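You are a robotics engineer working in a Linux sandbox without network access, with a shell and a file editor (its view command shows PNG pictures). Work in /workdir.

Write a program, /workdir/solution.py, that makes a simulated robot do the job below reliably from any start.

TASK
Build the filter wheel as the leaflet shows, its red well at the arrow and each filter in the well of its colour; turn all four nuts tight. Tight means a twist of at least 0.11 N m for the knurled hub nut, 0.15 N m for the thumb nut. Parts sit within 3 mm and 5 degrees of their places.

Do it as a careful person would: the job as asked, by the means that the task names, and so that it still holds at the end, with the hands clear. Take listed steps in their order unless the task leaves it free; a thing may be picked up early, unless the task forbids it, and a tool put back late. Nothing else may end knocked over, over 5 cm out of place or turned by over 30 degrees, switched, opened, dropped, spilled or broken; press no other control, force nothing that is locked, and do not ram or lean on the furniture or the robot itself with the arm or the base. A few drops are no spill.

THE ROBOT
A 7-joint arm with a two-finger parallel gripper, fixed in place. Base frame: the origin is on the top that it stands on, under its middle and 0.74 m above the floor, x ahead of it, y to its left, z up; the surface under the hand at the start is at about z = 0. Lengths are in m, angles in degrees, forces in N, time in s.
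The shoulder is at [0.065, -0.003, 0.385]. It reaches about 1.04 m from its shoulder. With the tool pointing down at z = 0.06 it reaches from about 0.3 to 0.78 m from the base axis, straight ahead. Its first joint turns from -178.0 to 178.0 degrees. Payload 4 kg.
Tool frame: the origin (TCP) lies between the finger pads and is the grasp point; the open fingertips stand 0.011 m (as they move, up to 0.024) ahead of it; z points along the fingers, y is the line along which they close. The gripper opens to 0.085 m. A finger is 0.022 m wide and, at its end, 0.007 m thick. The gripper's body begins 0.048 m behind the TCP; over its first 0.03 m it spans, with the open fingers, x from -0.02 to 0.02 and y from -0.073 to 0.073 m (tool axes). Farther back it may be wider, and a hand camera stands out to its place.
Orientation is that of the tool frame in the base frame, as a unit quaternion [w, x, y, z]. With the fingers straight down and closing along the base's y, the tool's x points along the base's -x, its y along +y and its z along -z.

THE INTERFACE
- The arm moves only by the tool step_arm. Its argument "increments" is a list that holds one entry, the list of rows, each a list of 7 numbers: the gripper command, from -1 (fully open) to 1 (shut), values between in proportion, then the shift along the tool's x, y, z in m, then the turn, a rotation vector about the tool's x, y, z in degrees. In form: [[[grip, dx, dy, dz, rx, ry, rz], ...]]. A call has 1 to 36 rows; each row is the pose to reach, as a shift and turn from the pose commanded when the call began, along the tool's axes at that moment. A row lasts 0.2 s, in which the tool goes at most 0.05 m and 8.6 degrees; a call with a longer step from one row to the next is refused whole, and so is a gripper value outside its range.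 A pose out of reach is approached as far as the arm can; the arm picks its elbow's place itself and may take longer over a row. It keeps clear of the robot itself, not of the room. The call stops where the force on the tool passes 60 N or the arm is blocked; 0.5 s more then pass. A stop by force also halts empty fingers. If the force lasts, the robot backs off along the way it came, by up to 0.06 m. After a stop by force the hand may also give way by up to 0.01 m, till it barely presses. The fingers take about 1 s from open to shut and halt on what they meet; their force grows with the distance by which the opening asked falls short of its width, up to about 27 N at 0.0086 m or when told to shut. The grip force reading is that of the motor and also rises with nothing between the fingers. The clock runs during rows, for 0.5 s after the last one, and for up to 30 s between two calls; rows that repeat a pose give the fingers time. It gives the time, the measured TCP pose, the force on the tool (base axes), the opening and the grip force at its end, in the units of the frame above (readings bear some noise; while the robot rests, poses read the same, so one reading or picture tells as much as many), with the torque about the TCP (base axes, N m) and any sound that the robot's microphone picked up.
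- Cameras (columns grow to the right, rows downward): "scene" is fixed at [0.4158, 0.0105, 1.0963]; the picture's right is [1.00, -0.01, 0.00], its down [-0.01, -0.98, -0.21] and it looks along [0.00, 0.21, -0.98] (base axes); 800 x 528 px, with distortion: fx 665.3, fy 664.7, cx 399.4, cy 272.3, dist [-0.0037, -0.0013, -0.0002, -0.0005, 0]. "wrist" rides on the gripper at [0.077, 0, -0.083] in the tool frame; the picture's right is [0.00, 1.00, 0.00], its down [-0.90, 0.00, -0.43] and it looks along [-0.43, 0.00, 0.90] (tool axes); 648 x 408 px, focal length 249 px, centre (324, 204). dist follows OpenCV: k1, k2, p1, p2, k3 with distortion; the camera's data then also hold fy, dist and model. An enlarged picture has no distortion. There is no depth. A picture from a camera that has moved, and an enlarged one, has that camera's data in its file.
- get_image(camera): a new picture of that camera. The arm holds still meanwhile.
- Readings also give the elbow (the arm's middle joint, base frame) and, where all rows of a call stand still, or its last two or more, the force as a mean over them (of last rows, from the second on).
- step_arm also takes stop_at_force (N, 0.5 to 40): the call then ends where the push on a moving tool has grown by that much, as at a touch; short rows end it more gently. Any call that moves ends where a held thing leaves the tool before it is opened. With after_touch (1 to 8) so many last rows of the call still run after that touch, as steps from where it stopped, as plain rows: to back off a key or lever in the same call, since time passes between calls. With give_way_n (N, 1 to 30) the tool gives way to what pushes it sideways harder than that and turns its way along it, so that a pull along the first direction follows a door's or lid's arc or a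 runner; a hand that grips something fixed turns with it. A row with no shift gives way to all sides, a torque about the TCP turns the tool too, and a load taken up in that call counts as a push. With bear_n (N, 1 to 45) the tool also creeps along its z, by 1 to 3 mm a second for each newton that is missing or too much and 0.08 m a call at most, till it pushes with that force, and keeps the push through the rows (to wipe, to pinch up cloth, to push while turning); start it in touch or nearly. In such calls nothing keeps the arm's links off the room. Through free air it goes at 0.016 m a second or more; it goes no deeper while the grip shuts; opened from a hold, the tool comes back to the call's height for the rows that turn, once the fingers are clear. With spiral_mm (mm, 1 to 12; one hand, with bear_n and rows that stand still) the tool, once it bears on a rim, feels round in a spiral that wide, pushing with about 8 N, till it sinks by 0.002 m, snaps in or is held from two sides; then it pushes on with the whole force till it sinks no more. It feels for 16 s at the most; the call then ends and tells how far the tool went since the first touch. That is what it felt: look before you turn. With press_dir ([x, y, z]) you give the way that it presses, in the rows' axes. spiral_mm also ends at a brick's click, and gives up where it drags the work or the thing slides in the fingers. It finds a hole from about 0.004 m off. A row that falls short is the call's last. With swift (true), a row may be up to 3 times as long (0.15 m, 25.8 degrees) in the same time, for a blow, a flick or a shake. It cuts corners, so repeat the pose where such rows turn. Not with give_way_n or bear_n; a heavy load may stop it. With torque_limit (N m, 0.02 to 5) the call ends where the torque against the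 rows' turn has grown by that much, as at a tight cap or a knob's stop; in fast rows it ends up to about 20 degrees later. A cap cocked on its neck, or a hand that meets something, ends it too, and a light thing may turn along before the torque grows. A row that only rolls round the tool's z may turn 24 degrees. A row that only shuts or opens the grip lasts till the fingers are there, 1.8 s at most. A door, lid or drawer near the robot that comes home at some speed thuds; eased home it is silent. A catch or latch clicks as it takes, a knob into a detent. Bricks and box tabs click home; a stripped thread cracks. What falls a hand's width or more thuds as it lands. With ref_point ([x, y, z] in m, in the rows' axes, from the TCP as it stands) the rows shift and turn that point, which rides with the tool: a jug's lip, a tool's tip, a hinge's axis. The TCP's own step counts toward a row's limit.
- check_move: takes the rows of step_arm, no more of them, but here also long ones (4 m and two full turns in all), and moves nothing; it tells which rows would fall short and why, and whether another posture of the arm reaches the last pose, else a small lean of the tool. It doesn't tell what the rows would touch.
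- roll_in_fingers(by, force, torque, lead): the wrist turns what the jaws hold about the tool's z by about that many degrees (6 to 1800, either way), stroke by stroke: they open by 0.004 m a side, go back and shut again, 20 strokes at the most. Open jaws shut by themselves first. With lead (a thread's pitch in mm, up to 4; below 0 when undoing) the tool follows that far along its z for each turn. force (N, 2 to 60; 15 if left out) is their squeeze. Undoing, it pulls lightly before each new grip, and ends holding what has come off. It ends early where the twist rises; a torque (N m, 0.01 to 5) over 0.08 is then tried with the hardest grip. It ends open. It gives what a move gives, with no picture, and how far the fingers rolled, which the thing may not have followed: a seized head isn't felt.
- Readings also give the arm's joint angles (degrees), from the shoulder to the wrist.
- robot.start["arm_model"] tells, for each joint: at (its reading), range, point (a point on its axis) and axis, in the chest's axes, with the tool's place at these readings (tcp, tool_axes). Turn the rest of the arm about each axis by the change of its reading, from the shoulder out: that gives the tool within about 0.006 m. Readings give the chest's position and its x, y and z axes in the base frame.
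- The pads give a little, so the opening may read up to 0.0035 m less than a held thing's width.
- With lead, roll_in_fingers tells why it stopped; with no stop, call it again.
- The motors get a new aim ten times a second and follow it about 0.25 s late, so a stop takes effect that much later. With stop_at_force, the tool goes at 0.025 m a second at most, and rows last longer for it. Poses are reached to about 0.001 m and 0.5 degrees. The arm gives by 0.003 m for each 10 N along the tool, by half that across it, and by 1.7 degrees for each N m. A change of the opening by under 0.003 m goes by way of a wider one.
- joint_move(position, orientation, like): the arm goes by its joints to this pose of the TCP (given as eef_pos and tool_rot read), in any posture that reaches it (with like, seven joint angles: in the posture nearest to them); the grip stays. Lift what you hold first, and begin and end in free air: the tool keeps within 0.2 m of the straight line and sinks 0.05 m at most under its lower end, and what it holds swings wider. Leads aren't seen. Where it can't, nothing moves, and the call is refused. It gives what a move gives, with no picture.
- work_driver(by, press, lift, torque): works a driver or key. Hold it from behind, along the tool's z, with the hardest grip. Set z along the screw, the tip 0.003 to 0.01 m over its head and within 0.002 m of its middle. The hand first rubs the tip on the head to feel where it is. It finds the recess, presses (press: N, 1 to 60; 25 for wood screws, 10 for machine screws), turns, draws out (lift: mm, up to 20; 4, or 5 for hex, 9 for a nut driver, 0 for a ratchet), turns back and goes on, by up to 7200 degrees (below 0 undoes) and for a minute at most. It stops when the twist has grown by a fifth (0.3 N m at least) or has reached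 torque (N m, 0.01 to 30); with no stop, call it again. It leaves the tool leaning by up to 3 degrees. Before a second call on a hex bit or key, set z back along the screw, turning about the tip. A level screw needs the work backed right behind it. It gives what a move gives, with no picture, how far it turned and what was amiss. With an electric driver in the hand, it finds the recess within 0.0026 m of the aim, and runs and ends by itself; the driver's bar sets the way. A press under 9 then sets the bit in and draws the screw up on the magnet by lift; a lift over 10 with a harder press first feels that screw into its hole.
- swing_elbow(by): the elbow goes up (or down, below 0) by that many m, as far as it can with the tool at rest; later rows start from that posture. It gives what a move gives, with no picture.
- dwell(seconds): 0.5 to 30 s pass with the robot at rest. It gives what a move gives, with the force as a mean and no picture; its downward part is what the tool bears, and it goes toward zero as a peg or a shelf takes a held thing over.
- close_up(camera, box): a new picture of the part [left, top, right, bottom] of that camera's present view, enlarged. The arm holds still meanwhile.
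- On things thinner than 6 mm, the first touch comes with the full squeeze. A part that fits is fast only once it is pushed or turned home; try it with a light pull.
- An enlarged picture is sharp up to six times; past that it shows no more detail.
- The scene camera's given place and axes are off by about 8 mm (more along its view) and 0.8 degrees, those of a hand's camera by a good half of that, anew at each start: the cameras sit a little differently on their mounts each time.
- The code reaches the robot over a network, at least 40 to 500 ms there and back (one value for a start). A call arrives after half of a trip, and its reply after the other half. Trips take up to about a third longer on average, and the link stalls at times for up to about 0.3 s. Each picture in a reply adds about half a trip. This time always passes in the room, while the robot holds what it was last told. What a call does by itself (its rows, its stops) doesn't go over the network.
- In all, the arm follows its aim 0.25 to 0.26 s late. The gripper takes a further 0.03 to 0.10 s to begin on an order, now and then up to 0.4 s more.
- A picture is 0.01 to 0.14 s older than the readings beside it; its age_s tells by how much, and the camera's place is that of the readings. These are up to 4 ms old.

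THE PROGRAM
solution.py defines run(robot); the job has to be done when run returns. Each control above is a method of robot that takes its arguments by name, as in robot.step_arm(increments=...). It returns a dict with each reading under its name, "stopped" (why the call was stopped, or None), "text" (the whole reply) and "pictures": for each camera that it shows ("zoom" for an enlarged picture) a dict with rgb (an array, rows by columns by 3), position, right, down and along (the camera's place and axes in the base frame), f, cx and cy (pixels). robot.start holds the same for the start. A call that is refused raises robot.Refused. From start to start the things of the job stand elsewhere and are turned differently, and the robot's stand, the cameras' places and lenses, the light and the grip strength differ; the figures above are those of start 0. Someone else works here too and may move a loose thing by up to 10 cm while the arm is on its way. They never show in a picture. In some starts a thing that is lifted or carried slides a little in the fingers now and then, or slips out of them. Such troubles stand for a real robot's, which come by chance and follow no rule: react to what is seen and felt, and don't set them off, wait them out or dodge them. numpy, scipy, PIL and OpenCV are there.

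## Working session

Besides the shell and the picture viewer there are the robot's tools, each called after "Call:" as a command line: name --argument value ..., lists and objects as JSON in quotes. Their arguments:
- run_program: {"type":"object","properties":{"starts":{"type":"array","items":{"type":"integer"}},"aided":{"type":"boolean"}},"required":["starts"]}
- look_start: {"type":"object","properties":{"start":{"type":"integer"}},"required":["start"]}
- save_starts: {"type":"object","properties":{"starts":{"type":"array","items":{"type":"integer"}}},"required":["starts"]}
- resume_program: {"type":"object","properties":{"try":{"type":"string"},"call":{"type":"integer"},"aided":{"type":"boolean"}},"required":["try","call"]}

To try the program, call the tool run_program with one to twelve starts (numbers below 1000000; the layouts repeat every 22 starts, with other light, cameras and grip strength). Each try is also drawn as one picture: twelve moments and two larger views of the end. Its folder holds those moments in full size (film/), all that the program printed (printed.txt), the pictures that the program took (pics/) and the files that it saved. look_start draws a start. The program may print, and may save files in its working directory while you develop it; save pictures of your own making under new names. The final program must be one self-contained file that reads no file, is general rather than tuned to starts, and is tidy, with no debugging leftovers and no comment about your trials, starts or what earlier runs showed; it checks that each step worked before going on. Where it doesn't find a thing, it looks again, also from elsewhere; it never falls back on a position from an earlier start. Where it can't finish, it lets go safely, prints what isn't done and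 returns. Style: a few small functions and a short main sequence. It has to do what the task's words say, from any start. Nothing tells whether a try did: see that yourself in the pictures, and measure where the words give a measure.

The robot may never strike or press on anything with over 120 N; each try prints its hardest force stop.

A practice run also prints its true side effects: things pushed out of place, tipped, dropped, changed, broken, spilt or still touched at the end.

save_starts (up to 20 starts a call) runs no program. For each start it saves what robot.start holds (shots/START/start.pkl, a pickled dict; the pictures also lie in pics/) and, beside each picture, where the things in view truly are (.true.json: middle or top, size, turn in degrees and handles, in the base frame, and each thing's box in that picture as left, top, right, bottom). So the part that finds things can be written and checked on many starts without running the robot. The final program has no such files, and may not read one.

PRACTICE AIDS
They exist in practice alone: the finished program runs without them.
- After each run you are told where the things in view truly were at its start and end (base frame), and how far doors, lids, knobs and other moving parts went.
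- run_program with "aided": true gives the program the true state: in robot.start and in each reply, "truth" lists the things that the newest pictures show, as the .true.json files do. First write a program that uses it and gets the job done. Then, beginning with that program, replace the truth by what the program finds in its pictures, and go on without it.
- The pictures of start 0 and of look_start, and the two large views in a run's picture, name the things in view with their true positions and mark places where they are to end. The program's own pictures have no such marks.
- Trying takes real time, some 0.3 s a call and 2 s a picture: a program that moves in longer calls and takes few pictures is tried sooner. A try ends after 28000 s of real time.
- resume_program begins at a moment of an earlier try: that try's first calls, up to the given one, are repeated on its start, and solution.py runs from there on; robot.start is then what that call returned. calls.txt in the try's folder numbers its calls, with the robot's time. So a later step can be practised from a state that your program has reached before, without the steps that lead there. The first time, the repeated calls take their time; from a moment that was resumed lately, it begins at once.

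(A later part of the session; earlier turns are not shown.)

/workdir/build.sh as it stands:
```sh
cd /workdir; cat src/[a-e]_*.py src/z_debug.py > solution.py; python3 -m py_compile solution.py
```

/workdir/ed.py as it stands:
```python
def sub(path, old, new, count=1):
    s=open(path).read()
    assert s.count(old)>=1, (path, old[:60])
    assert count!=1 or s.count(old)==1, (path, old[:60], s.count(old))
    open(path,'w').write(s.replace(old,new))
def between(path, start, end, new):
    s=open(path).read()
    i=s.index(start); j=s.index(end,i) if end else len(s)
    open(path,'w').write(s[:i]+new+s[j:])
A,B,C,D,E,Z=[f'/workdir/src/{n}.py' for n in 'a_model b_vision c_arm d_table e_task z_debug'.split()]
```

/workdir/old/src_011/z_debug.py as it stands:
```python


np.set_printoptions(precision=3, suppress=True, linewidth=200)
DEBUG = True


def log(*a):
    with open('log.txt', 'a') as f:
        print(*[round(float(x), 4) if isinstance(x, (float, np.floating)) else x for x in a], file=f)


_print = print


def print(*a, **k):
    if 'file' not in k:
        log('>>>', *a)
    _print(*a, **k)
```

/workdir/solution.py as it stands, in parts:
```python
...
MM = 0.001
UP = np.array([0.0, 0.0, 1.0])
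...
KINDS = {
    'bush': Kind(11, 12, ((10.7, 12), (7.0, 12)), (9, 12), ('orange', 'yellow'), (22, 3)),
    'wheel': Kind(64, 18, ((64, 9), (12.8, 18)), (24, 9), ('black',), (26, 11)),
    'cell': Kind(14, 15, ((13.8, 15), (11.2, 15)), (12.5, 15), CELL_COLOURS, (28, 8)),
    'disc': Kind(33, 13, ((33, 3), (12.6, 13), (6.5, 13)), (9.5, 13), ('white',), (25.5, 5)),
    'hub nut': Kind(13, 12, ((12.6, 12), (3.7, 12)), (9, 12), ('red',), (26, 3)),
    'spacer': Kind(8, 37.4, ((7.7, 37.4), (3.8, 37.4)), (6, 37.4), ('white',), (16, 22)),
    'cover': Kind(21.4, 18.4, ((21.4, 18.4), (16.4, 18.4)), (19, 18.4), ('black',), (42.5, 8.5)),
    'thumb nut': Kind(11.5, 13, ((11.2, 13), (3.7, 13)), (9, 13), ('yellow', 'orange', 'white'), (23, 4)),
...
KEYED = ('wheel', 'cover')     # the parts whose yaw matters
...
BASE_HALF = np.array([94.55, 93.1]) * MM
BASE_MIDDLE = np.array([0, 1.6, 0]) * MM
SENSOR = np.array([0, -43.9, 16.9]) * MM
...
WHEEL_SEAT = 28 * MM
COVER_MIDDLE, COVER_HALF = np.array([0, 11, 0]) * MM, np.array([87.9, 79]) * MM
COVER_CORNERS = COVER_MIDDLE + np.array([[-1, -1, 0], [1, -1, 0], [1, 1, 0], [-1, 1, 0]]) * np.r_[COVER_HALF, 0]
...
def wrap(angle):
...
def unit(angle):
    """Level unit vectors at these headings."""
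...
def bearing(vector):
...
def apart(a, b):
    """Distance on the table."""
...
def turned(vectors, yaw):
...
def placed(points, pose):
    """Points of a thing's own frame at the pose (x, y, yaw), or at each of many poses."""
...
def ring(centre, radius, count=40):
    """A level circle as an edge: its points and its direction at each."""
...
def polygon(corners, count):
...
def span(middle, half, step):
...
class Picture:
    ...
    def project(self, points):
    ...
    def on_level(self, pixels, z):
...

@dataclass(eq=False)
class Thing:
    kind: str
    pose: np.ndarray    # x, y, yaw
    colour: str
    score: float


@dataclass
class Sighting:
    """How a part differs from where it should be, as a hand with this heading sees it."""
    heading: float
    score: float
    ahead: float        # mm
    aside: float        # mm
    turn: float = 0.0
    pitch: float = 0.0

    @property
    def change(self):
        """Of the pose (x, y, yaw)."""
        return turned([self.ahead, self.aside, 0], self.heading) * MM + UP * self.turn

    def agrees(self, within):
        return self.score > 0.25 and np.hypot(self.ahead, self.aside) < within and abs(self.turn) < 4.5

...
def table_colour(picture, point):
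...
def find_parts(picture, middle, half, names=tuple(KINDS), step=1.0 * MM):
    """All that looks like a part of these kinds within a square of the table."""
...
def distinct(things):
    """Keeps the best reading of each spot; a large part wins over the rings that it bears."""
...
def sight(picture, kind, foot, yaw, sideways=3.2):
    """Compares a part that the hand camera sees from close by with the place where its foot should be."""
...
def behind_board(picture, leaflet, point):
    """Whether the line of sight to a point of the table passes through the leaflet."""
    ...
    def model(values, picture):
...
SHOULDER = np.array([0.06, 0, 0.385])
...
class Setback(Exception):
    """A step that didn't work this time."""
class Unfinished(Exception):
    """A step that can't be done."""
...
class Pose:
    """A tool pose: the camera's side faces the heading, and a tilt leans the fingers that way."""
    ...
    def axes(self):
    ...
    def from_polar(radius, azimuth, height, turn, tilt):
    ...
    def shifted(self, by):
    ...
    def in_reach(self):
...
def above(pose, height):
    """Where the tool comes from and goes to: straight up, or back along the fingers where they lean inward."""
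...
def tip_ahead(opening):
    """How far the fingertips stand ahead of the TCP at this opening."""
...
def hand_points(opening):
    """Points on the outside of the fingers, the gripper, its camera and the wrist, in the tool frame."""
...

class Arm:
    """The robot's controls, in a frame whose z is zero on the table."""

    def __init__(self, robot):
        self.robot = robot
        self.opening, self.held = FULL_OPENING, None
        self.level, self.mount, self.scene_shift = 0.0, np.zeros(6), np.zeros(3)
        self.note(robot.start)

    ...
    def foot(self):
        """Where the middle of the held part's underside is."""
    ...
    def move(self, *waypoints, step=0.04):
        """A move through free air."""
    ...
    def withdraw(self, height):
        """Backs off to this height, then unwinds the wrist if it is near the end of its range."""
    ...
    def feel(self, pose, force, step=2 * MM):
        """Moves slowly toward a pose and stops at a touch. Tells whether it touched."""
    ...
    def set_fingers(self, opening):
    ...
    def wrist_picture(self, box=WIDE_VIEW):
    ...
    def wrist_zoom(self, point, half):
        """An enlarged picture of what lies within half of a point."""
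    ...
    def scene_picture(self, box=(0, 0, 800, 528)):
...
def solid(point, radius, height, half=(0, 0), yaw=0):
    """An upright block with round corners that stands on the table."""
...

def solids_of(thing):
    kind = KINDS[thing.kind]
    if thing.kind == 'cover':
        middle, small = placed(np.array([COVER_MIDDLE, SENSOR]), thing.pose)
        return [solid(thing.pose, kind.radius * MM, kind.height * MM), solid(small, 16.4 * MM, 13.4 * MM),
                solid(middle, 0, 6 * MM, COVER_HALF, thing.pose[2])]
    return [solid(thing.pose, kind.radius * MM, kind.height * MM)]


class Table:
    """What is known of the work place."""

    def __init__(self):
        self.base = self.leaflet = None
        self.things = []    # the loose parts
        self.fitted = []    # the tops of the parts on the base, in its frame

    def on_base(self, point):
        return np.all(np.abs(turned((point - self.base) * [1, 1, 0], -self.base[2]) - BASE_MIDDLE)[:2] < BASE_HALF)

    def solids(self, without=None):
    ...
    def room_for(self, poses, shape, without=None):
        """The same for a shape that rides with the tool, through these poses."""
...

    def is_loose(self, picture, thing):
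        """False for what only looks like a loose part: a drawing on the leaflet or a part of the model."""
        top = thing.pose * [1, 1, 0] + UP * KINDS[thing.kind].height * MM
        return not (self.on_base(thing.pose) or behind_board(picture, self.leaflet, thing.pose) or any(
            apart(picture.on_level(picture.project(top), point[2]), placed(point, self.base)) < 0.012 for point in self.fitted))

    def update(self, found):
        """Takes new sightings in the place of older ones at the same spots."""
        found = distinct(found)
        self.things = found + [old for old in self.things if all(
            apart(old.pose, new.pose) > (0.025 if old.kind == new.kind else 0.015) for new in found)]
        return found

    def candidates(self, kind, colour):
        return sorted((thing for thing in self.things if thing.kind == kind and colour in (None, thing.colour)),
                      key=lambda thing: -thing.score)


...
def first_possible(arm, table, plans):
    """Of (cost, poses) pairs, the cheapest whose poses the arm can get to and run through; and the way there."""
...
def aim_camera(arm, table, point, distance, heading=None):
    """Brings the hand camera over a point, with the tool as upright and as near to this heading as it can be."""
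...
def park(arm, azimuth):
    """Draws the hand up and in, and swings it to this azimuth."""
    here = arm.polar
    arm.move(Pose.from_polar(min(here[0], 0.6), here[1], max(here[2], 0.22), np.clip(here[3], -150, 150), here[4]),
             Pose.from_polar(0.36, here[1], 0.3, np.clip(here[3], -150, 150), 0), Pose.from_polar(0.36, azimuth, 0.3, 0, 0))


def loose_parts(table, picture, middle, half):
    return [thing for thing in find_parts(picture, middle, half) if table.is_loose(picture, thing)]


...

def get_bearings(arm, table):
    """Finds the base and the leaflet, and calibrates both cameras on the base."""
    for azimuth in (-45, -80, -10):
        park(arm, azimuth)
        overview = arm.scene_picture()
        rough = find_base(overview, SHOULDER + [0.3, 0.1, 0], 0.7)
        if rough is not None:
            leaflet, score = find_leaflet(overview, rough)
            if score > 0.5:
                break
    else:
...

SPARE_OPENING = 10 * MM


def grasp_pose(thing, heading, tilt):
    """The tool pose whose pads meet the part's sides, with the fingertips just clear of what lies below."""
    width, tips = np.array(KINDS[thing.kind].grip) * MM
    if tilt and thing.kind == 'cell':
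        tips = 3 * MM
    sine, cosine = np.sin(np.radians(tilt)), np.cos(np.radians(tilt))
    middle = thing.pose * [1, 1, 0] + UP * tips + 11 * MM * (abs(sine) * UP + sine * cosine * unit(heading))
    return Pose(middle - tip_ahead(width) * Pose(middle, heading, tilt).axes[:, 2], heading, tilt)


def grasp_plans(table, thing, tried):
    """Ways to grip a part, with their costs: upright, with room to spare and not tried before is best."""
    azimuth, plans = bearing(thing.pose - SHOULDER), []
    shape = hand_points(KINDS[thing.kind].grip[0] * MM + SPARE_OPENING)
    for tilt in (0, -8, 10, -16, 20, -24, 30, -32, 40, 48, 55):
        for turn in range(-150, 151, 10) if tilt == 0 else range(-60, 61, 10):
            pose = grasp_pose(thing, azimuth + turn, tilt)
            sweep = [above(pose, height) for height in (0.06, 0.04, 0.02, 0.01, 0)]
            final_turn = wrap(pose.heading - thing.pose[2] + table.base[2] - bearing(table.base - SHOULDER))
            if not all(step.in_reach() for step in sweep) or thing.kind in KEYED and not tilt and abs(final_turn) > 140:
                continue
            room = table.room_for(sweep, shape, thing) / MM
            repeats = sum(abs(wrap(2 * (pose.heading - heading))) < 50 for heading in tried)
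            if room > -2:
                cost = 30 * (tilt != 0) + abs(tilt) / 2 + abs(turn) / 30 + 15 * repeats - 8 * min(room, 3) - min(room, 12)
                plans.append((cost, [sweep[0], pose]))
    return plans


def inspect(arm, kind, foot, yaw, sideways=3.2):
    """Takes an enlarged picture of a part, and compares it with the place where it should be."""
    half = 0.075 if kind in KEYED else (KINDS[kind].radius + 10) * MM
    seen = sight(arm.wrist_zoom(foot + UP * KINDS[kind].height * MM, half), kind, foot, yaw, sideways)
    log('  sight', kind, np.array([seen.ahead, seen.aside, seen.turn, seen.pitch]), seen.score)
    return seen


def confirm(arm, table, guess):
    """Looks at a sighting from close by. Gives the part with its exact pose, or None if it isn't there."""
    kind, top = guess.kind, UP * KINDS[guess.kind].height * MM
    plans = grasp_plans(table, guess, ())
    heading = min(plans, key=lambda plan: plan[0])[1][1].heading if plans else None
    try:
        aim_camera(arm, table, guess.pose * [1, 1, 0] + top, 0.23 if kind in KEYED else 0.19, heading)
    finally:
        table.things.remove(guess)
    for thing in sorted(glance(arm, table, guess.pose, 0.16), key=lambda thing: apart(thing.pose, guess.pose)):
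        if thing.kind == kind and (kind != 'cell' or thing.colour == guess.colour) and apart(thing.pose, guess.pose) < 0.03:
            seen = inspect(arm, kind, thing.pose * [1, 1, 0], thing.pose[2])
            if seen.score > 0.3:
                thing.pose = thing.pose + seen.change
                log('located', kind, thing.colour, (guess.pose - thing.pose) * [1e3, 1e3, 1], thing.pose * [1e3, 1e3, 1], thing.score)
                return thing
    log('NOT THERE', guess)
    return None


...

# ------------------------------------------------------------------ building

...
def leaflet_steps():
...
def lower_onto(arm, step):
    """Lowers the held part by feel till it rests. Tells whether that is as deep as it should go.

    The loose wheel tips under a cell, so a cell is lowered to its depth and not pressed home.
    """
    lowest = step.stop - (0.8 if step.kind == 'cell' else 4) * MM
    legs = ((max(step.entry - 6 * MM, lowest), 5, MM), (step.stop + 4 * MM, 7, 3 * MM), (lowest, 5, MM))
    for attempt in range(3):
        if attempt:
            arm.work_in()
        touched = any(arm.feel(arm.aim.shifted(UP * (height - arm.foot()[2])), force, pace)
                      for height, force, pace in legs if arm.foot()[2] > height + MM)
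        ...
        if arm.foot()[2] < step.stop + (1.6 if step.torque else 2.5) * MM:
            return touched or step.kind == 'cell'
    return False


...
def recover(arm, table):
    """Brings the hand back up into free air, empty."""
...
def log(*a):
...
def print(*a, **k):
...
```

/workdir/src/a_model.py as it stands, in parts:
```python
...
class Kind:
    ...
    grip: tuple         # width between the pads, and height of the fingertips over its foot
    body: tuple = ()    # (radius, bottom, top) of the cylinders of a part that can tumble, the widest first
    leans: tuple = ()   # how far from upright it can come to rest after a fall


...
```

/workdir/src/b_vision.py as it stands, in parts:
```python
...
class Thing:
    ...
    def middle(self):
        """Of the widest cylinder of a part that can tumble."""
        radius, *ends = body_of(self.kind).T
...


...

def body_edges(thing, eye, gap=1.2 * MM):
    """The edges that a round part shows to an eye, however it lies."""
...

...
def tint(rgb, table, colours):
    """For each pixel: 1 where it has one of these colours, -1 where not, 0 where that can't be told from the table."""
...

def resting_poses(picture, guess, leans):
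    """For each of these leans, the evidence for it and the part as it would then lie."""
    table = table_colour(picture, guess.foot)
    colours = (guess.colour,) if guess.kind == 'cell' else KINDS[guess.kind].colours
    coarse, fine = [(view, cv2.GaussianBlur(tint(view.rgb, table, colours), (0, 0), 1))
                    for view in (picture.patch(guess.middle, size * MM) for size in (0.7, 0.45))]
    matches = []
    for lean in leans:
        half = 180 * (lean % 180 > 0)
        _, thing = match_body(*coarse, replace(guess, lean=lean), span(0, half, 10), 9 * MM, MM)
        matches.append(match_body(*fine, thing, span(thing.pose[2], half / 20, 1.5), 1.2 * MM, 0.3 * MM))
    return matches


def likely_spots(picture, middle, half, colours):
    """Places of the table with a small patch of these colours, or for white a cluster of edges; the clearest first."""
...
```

```bash
cd /workdir && python3 - <<'E'
from ed import *
# ---- kit
sub(A,"""    body: tuple = ()    # (radius, bottom, top) of the cylinders of a part that can tumble, the widest first
    leans: tuple = ()   # how far from upright it can come to rest after a fall
""","""    body: tuple         # (radius, bottom, top) of its cylinders, the widest first
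    leans: tuple = ()   # how far from upright it can come to rest after a fall
""")
sub(A,"(24, 9), ('black',), (26, 11)),","(24, 9), ('black',), (26, 11), ((64, 0, 18),)),")
sub(A,"('white',), (25.5, 5)),","('white',), (25.5, 5), ((33, 0, 13),)),")
sub(A,"('black',), (42.5, 8.5)),","('black',), (42.5, 8.5), ((21.4, 0, 18.4),)),")
sub(A,"COVER_MIDDLE, COVER_HALF = ","COVER_PLATE = 6 * MM\nCOVER_MIDDLE, COVER_HALF = ")
# ---- vision
sub(B,'''        """Of the widest cylinder of a part that can tumble."""''','''        """Of its widest cylinder."""''')
sub(B,'''def resting_poses(picture, guess, leans):
    """For each of these leans, the evidence for it and the part as it would then lie."""
    table = table_colour(picture, guess.foot)
    colours = (guess.colour,) if guess.kind == 'cell' else KINDS[guess.kind].colours
    coarse, fine = [(view, cv2.GaussianBlur(tint(view.rgb, table, colours), (0, 0), 1))
                    for view in (picture.patch(guess.middle, size * MM) for size in (0.7, 0.45))]
    matches = []
    for lean in leans:
''','''def colours_of(part):
    return (part.colour,) if part.kind == 'cell' else KINDS[part.kind].colours


def resting_pose(picture, guess):
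    """The small part that is about at the guess, the way it lies: upright, on its side or upside down."""
    table = table_colour(picture, guess.foot)
    coarse, fine = [(view, cv2.GaussianBlur(tint(view.rgb, table, colours_of(guess)), (0, 0), 1))
                    for view in (picture.patch(guess.middle, size * MM) for size in (0.7, 0.45))]
    matches = []
    for lean in (0, *KINDS[guess.kind].leans):
''')
sub(B,'''1.2 * MM, 0.3 * MM))
    return matches
''','''1.2 * MM, 0.3 * MM))
    log('  rest', guess.kind, guess.foot, [(m[1].lean, round(float(m[0])), round(float(m[1].score), 2)) for m in matches])
    return max(matches, key=lambda match: match[0])[1]
''')
# ---- arm
between(C,"@dataclass(eq=False)\nclass Held:","class Arm:",'''@dataclass(eq=False)
class Held:
    """A part in the fingers, described as it will stand when it is put down."""
    thing: Thing
    offset: np.ndarray      # of its foot, in the tool frame
    yaw: float              # from the tool's heading
    tilt: float             # of the tool
    width: float
    mark: Sighting = None   # how the hand camera saw it as it was gripped

    def pose_for(self, foot, heading):
        """The tool pose that has the part's foot at this point."""
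        pose = Pose(foot, heading, self.tilt)
        return pose.shifted(-pose.axes @ self.offset)

    def outline(self):
        if self.thing.kind == 'cover':
            rim = polygon(COVER_CORNERS, 12)[0]
        else:
            rim = ring(np.zeros(3), footprint(self.thing)[0], 16)[0]
        points = np.concatenate([rim, rim / 2, rim + UP * 4 * MM])
        return self.offset + turned(points, self.yaw) @ Pose(UP, 0, self.tilt).axes


''')
sub(B,'''def body_edges(thing, eye''','''def footprint(thing):
    """Radius and height of an upright cylinder round the part."""
    radius, height = KINDS[thing.kind].radius * MM, KINDS[thing.kind].height * MM
    return (np.hypot(radius, height / 2), 2 * radius) if thing.lean % 180 else (radius, height)


def body_edges(thing, eye''')
# ---- table
between(D,"def solids_of(thing):","class Table:",'''def solids_of(thing):
    radius, height = footprint(thing)
    found = [solid(thing.pose, radius, thing.floor + height)]
    if thing.kind == 'cover':
        middle, small = placed(np.array([COVER_MIDDLE, SENSOR]), thing.pose)
        found += [solid(small, 16.4 * MM, 13.4 * MM), solid(middle, 0, COVER_PLATE, COVER_HALF, thing.pose[2])]
    return found


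def within(point, pose, middle, half):
    """Whether a point is over a rectangle that is given in the frame of a pose."""
    return np.all(np.abs(turned((point - pose) * [1, 1, 0], -pose[2]) - middle)[:2] < half)


''')
sub(D,'''    def on_base(self, point):
        return np.all(np.abs(turned((point - self.base) * [1, 1, 0], -self.base[2]) - BASE_MIDDLE)[:2] < BASE_HALF)
''','''    def floor(self, point):
        """The height of what a small part would rest on at this point."""
        covers = self.candidates('cover', None)[:1]
        return COVER_PLATE * any(within(point, cover.pose, COVER_MIDDLE, COVER_HALF) for cover in covers)

    def in_work_area(self, point):
        return within(point, np.r_[self.base[:2], self.leaflet[2]], 0, [0.42, 0.28])
''')
between(D,"    def is_loose(self, picture, thing):","    def candidates(",'''    def is_loose(self, picture, thing):
        """False for what only looks like a loose part: a drawing on the leaflet or a part of the model."""
        top = picture.project(thing.foot + UP * footprint(thing)[1])
        return not (within(thing.pose, self.base, BASE_MIDDLE, BASE_HALF) or behind_board(picture, self.leaflet, thing.pose)
                    or any(apart(picture.on_level(top, point[2]), placed(point, self.base)) < 0.012 for point in self.fitted))

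    def update(self, found):
        """Takes new sightings in the place of older ones at the same spots, unless these were much clearer."""
        def clash(old, new):
            return apart(old.pose, new.pose) < (0.025 if old.kind == new.kind else 0.015)

        found = [new for new in distinct(found) if not any(
            clash(old, new) and old.score > new.score + 0.15 and old.kind != new.kind for old in self.things)]
        self.things = found + [old for old in self.things if not any(clash(old, new) for new in found)]
        return found

''')
between(D,"def loose_parts(","def get_bearings(",'''def loose_parts(table, picture, middle, half, sought):
    """The upright parts in a square of the table; and the sought kind however it lies, unless it stands in the middle."""
    things = distinct(thing for thing in find_parts(picture, middle, half) if table.is_loose(picture, thing))
    clear = [thing for thing in things if thing.score > 0.55]
    if sought and KINDS[sought.kind].leans and not any(apart(thing.pose, middle) < 0.03 for thing in clear):
        guesses = [Thing(sought.kind, spot, sought.colour, 0, 90, table.floor(spot))
                   for spot in likely_spots(picture, middle, half, colours_of(sought))]
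        guesses = [guess for guess in guesses if table.is_loose(picture, guess)
                   and all(apart(guess.pose, thing.pose) > footprint(thing)[0] + 5 * MM for thing in clear)]
        things += [thing for thing in (resting_pose(picture, guess) for guess in guesses[:4]) if thing.score > 0.45]
    return things


def survey(arm, table, sought=None):
    """Looks for loose parts with the scene camera, tile by tile."""
    tiles = [(left, top, left + 300, top + 198) for top in (0, 165, 330) for left in (0, 250, 500)]
    table.update([thing for tile in tiles for thing in loose_parts(table, arm.scene_picture(tile), table.base, 0.68, sought)])


def glance(arm, table, point, half, sought):
    """Looks for loose parts round a point with the hand camera."""
    return table.update(loose_parts(table, arm.wrist_picture(), point, half, sought))


''')
sub(D,"for azimuth in (-45, -80, -10):","for azimuth in (-85, -45, -120):")
sub(D,'''    arm.move(Pose.from_polar(min(here[0], 0.6)''','''    arm.move(Pose.from_polar(min(here[0], 0.6)''')
# ---- task
between(E,"SPARE_OPENING = 10 * MM","def inspect(",'''SPARE_OPENING = 10 * MM
TILTS = (0, -8, 10, -16, 20, -24, 30, -30, -36, -42, 40, 48, 54)


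def grip_width(thing, heading):
    """A lying part is gripped by its round side, or by its ends."""
    by_ends = thing.lean % 180 and abs(np.sin(np.radians(heading - thing.pose[2]))) > 0.7
    return (KINDS[thing.kind].height + 1 if by_ends else KINDS[thing.kind].grip[0]) * MM


def righting(thing, heading, tilt):
    """The change of tilt that takes a part so gripped to its next rest on the way to upright; 0 if there is none."""
    if thing.lean == 180:
        turn = 90 if tilt < 0 else -90
    else:
        turn = thing.lean * round(np.cos(np.radians(heading - thing.pose[2])))
    return turn if min(TILTS) <= tilt + turn <= max(TILTS) else 0


def grasp_pose(thing, heading, tilt):
    """The tool pose whose pads meet the part's sides, with the fingertips just clear of what lies below."""
    sine, cosine, along = np.sin(np.radians(tilt)), np.cos(np.radians(tilt)), Pose(UP, heading, tilt).axes[:, 2]
    if thing.lean % 180:
        depth = (thing.middle[2] - thing.floor - 1.5 * MM - 11 * MM * abs(sine)) / cosine
        tips = thing.middle + min(depth, 5 * MM) * along
    else:
        clear = 1.3 if thing.lean else 3 if tilt and thing.kind == 'cell' else KINDS[thing.kind].grip[1]
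        tips = thing.foot + MM * (clear * UP + 11 * (abs(sine) * UP + sine * cosine * unit(heading)))
    return Pose(tips - tip_ahead(grip_width(thing, heading)) * along, heading, tilt)


def grasp_room(table, thing, pose):
    """The room in mm that the open hand has on its way down to a grip."""
    sweep = [above(pose, height) for height in (0.06, 0.04, 0.02, 0.01, 0)]
    if not all(step.in_reach() for step in sweep):
        return -np.inf
    return table.room_for(sweep, hand_points(grip_width(thing, pose.heading) + SPARE_OPENING), thing) / MM


def grasp_plans(table, thing, tried):
    """Ways to grip a part, with their costs.

    Best is one with room to spare and not tried before: upright for an upright part, else one that can right it.
    """
    azimuth, plans = bearing(thing.pose - SHOULDER), []
    for tilt in TILTS:
        if thing.lean % 180:
            turns = wrap(thing.pose[2] - azimuth + np.arange(4) * 90)
        else:
            turns = span(0, 150 if tilt == 0 else 120 if thing.lean else 60, 10)
        for turn in turns:
            pose = grasp_pose(thing, azimuth + turn, tilt)
            final_turn = wrap(pose.heading - thing.pose[2] + table.base[2] - bearing(table.base - SHOULDER))
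            room = grasp_room(table, thing, pose)
            if room < -2 or thing.kind in KEYED and not tilt and abs(final_turn) > 140:
                continue
            change = righting(thing, pose.heading, tilt)
            if change:
                cost = abs(tilt + change / 2 - 9) + 5 * (tilt > 0) - 60
            else:
                cost = 30 * (tilt != 0) + abs(tilt) / 2
            repeats = sum(abs(wrap(2 * (pose.heading - heading))) < 50 for heading in tried)
            plans.append((cost + abs(turn) / 30 + 15 * repeats - 8 * min(room, 3) - min(room, 12), [above(pose, 0.06), pose]))
    return plans


''')
between(E,"def confirm(","# ------------------------------------------------------------------ building",'''def measure(arm, table, thing):
    """Corrects a part's pose from an enlarged picture. Tells whether that shows the part."""
    thing.floor = table.floor(thing.pose) if thing.kind != 'cover' else 0
    picture = enlarged(arm, thing.kind, thing.foot)
    if KINDS[thing.kind].leans:
        rest = resting_pose(picture, thing)
        thing.pose, thing.lean = rest.pose, rest.lean
        if rest.lean:
            return rest.score > 0.4
    seen = sight(picture, thing.kind, thing.foot, thing.pose[2])
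    log('  sight', thing.kind, np.array([seen.ahead, seen.aside, seen.turn, seen.pitch]), seen.score)
    thing.pose = thing.pose + seen.change
    return seen.score > 0.3


def confirm(arm, table, guess):
    """Looks at a sighting from close by. Gives the part with its exact pose, or None if it isn't there."""
    plans = grasp_plans(table, guess, ())
    heading = min(plans, key=lambda plan: plan[0])[1][1].heading if plans else None
    try:
        aim_camera(arm, table, guess.foot + UP * footprint(guess)[1], 0.23 if guess.kind in KEYED else 0.19, heading)
    finally:
        table.things.remove(guess)
    for thing in sorted(glance(arm, table, guess.pose, 0.16, guess), key=lambda thing: apart(thing.pose, guess.pose)):
        if thing.kind == guess.kind and colours_of(thing) == colours_of(guess) and apart(thing.pose, guess.pose) < 0.03:
            if measure(arm, table, thing):
                log('located', thing.kind, thing.colour, (guess.pose - thing.pose) * [1e3, 1e3, 1], thing.pose * [1e3, 1e3, 1], thing.score, 'lean', thing.lean, 'floor', thing.floor, true_state(arm, thing))
                return thing
            table.things.remove(thing)
    log('NOT THERE', guess)
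    return None


def looks(arm, table, sought):
    """Ever wider searches, one after each yield: round the hand, by the scene camera, then patch by patch."""
    yield
    below, azimuth = arm.pose.point * [1, 1, 0], bearing(table.base - SHOULDER)
    rows = ((0.3, (35, 70, 0, -35)), (0.14, (-20, 40)), (0.55, (-35, -12, 10, 35, 55)), (0.78, (10, -5, -25)))
    patches = [Pose.from_polar(radius, azimuth + side, 0, 0, 0).point for radius, sides in rows for side in sides]
    for patch in [below, None] + patches + [None]:
        log('SEARCH', patch)
        try:
            if patch is None:
                park(arm, -85)
                survey(arm, table, sought)
            else:
                aim_camera(arm, table, patch, 0.34)
                glance(arm, table, patch, 0.24, sought)
        except Setback:
            continue
        yield


def locate(arm, table, sought):
    """Finds a loose part and measures its pose from close by."""
    for _ in looks(arm, table, sought):
        for _ in range(4):
            for guess in table.candidates(sought.kind, sought.colour)[:1]:
                try:
                    thing = confirm(arm, table, guess)
                except Setback as trouble:
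                    log('CANNOT LOOK', guess, trouble)
                    continue
                if thing:
                    return thing
    raise Unfinished('it is nowhere to be found')


def inspect_held(arm):
    return inspect(arm, arm.held.thing.kind, arm.foot(), arm.pose.heading + arm.held.yaw, 0.8)


def still_held(arm):
    return abs(arm.width - arm.held.width) < 3 * MM


def holding(arm, thing, tilt):
    """Describes the part that the fingers have just closed on."""
    heading = arm.pose.heading
    turn = righting(thing, heading, tilt)
    righted = replace(thing, lean=thing.lean - abs(turn))
    offset = (thing.middle - arm.pose.point) @ arm.axes * [1, 0, 1]
    offset -= (righted.middle - righted.foot) @ Pose(UP, 0, tilt + turn).axes
    yaw = 180 * (turn < 0) if turn else thing.pose[2] - heading
    return Held(righted, offset, yaw, tilt + turn, grip_width(thing, heading) - MM)


def pick(arm, table, thing, tried):
    """Grips a part and lifts it."""
    arm.opening = KINDS[thing.kind].grip[0] * MM + SPARE_OPENING
    (start, pose), waypoints = first_possible(arm, table, grasp_plans(table, thing, tried))
    arm.opening = grip_width(thing, pose.heading) + SPARE_OPENING
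    arm.move(*waypoints, above(pose, 0.03 if thing.lean else footprint(thing)[1] + (10 - KINDS[thing.kind].grip[1]) * MM))
    if not (thing.lean or inspect(arm, thing.kind, thing.foot, thing.pose[2]).agrees(2.5)):
        raise Setback('it is no longer where it was seen')
    tried.append(pose.heading)
    if arm.feel(pose, 5, 4 * MM) and arm.pose.point[2] > pose.point[2] + 2 * MM:
        raise Setback('the fingers met something')
    if np.linalg.norm(arm.pose.point - pose.point) > 1.2 * MM:
        arm.move(pose)
    arm.set_fingers(0)
    arm.held = holding(arm, thing, pose.tilt)
    log('picked', pose.polar, 'err', (arm.pose.point - pose.point) * 1e3, 'width', arm.width, 'to', arm.held.tilt, arm.held.thing.lean)
    arm.held.mark = None if thing.lean else inspect_held(arm)
    if not (still_held(arm) and (thing.lean or arm.held.mark.agrees(4))):
        arm.held = None
        raise Setback('the fingers missed it')
    tried.pop()
    table.things.remove(thing)
    arm.move(start)


def can_right(table, thing):
    """Whether the hand has room for a grip that takes a tumbled part nearer to upright."""
    return any(righting(thing, heading, tilt) and grasp_room(table, thing, grasp_pose(thing, heading, tilt)) > 6
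               for heading, tilt in ((thing.pose[2], -36), (thing.pose[2] + 180, 54)))


def free_spots(table, wanted, radius):
    """Spots for a part of this radius that the upright tool reaches, with their costs: roomy and near is best."""
    spots = [Pose.from_polar(distance, azimuth, 0, 0, 0).point for distance in np.arange(0.33, 0.7, 0.03)
             for azimuth in span(bearing(table.base - SHOULDER), 80, 4)]
    solids = table.solids()
    rooms = [(table.room(spot, solids) - radius, spot) for spot in spots if table.in_work_area(spot)]
    return sorted(((apart(spot, wanted) - 12 * min(room, 0.025), spot) for room, spot in rooms if room > 4 * MM),
                  key=lambda pair: pair[0])


def set_down(arm, table):
    """Puts the held part on a free spot where it is handy for the next grip, and lets go."""
    held, shape, plans = arm.held, arm.shape(), []
    wanted = (arm.foot() + table.base) / 2 if held.tilt > 0 and not held.thing.lean else arm.foot()
    lift = MM - min((shape - held.offset) @ Pose(UP, 0, held.tilt).axes[2])
    for cost, spot in free_spots(table, wanted, max(footprint(held.thing)[0], 0.015)):
        for turn in (0, -30, 30) if held.mark else span(0, 120, 30):
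            pose = held.pose_for(spot + UP * lift, bearing(spot - SHOULDER) + turn)
            after = replace(held.thing, pose=spot + UP * (pose.heading + held.yaw), floor=0)
            if pose.in_reach() and above(pose, 0.05).in_reach():
                room = table.room_for([pose], shape)
                if room > 4 * MM and (not after.lean or can_right(table, after)):
                    plans.append((cost - 12 * min(room, 0.025) + abs(turn) / 1000, [above(pose, 0.05), pose]))
        if len(plans) > 60:
            break
    (start, pose), waypoints = first_possible(arm, table, plans)
    arm.move(*waypoints, above(pose, 0.015))
    touched = arm.feel(pose.shifted(-8 * MM * UP), 4, 1.5 * MM)
    log('set down', pose.polar, touched, arm.foot(), 'lift', lift)
    let_go(arm, table)
    arm.move(start)


def let_go(arm, table):
    """Opens the fingers, and notes that the part is now loose below them."""
    held, pose = arm.held, np.r_[arm.foot()[:2], arm.pose.heading + arm.held.yaw]
    table.things.append(replace(held.thing, pose=pose, score=1.2, floor=0))
    arm.held = None
    arm.set_fingers(held.width + SPARE_OPENING)


def fetch(arm, table, step, tried):
    """Gets a part upright into the upright hand; a tumbled or far one takes several grips."""
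    for _ in range(6):
        pick(arm, table, locate(arm, table, step), tried)
        if arm.held.mark and arm.held.tilt == 0:
            return
        set_down(arm, table)
    raise Setback('no upright grip')


''')
sub(E,'''def inspect(arm, kind, foot, yaw, sideways=3.2):
    """Takes an enlarged picture of a part, and compares it with the place where it should be."""
    half = 0.075 if kind in KEYED else (KINDS[kind].radius + 10) * MM
    seen = sight(arm.wrist_zoom(foot + UP * KINDS[kind].height * MM, half), kind, foot, yaw, sideways)
''','''def enlarged(arm, kind, foot):
    half = 0.075 if kind in KEYED else (KINDS[kind].radius + 10) * MM
    return arm.wrist_zoom(foot + UP * KINDS[kind].height * MM, half)


def inspect(arm, kind, foot, yaw, sideways=3.2):
    """Takes an enlarged picture of a part, and compares it with the place where it should be."""
    seen = sight(enlarged(arm, kind, foot), kind, foot, yaw, sideways)
''')
sub(E,"            return touched or step.kind == 'cell'\n","            return touched or step.kind == 'cell' or arm.reply['contact_force'][2] > 4\n")
open(Z,'a').write('''

def true_state(arm, thing):
    truth = arm.reply.get('truth') or []
    near = sorted(truth, key=lambda t: apart(t['centre'], thing.pose))[:1]
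    return ''.join(f"TRUE {t['name']} {t['centre']} tilt {t['tilt']} yaw {t['yaw']}" for t in near)
''')
E
cat > tumble.py <<'E'


def run(robot):
    arm, table = Arm(robot), Table()
    get_bearings(arm, table)
    rng = np.random.default_rng(int(abs(table.base[0]) * 1e6) % 100000)
    steps = leaflet_steps()
    pool = [steps[i] for i in (0, 9, 10, 14, 5, int(rng.choice([2, 3, 4, 6, 7])))]
    for step in [pool[i] for i in rng.permutation(len(pool))][:4] + [steps[14]]:
        log('=====', step.name)
        try:
            dropped = 0
            for _ in range(8):
                try:
                    recover(arm, table)
                    fetch(arm, table, step, [])
                    if dropped:
                        log('RECOVERED', step.name, arm.reply['t'])
                        set_down(arm, table)
                        break
                    tilt = float(rng.choice([54, 54, 48, -36, 20]))
                    h = arm.held
                    spot = free_spots(table, arm.foot() * 0.6 + table.base * 0.4, 0.04)[0][1]
                    plans = [(abs(turn), [Pose(spot + UP * (0.06 if tilt > 30 else 0.085), bearing(spot - SHOULDER) + turn, tilt)]) for turn in rng.permutation(np.arange(-90, 91, 30))[:4]]
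                    plans = [(rng.random(), p) for _, p in plans if p[0].in_reach()]
                    arm.move(*first_possible(arm, table, plans)[1])
                    log('DROP', step.name, arm.pose.polar)
                    let_go(arm, table)
                    dropped = 1
                    arm.withdraw(0.12)
                except Setback as trouble:
                    print(f'{step.name}: {trouble}', arm.reply['t'], arm.pose.point, arm.width)
                    arm.scene_picture()
                    arm.wrist_picture((0, 0, 648, 408))
        except Unfinished as trouble:
            print(step.name, trouble)
    recover(arm, table)
    park(arm, -85)
E
sh build.sh; cat tumble.py >> solution.py; python3 -m pyflakes solution.py 2>/dev/null | head; grep -n "on_base\|resting_poses" src/*.py
```

```text
(no output)
```

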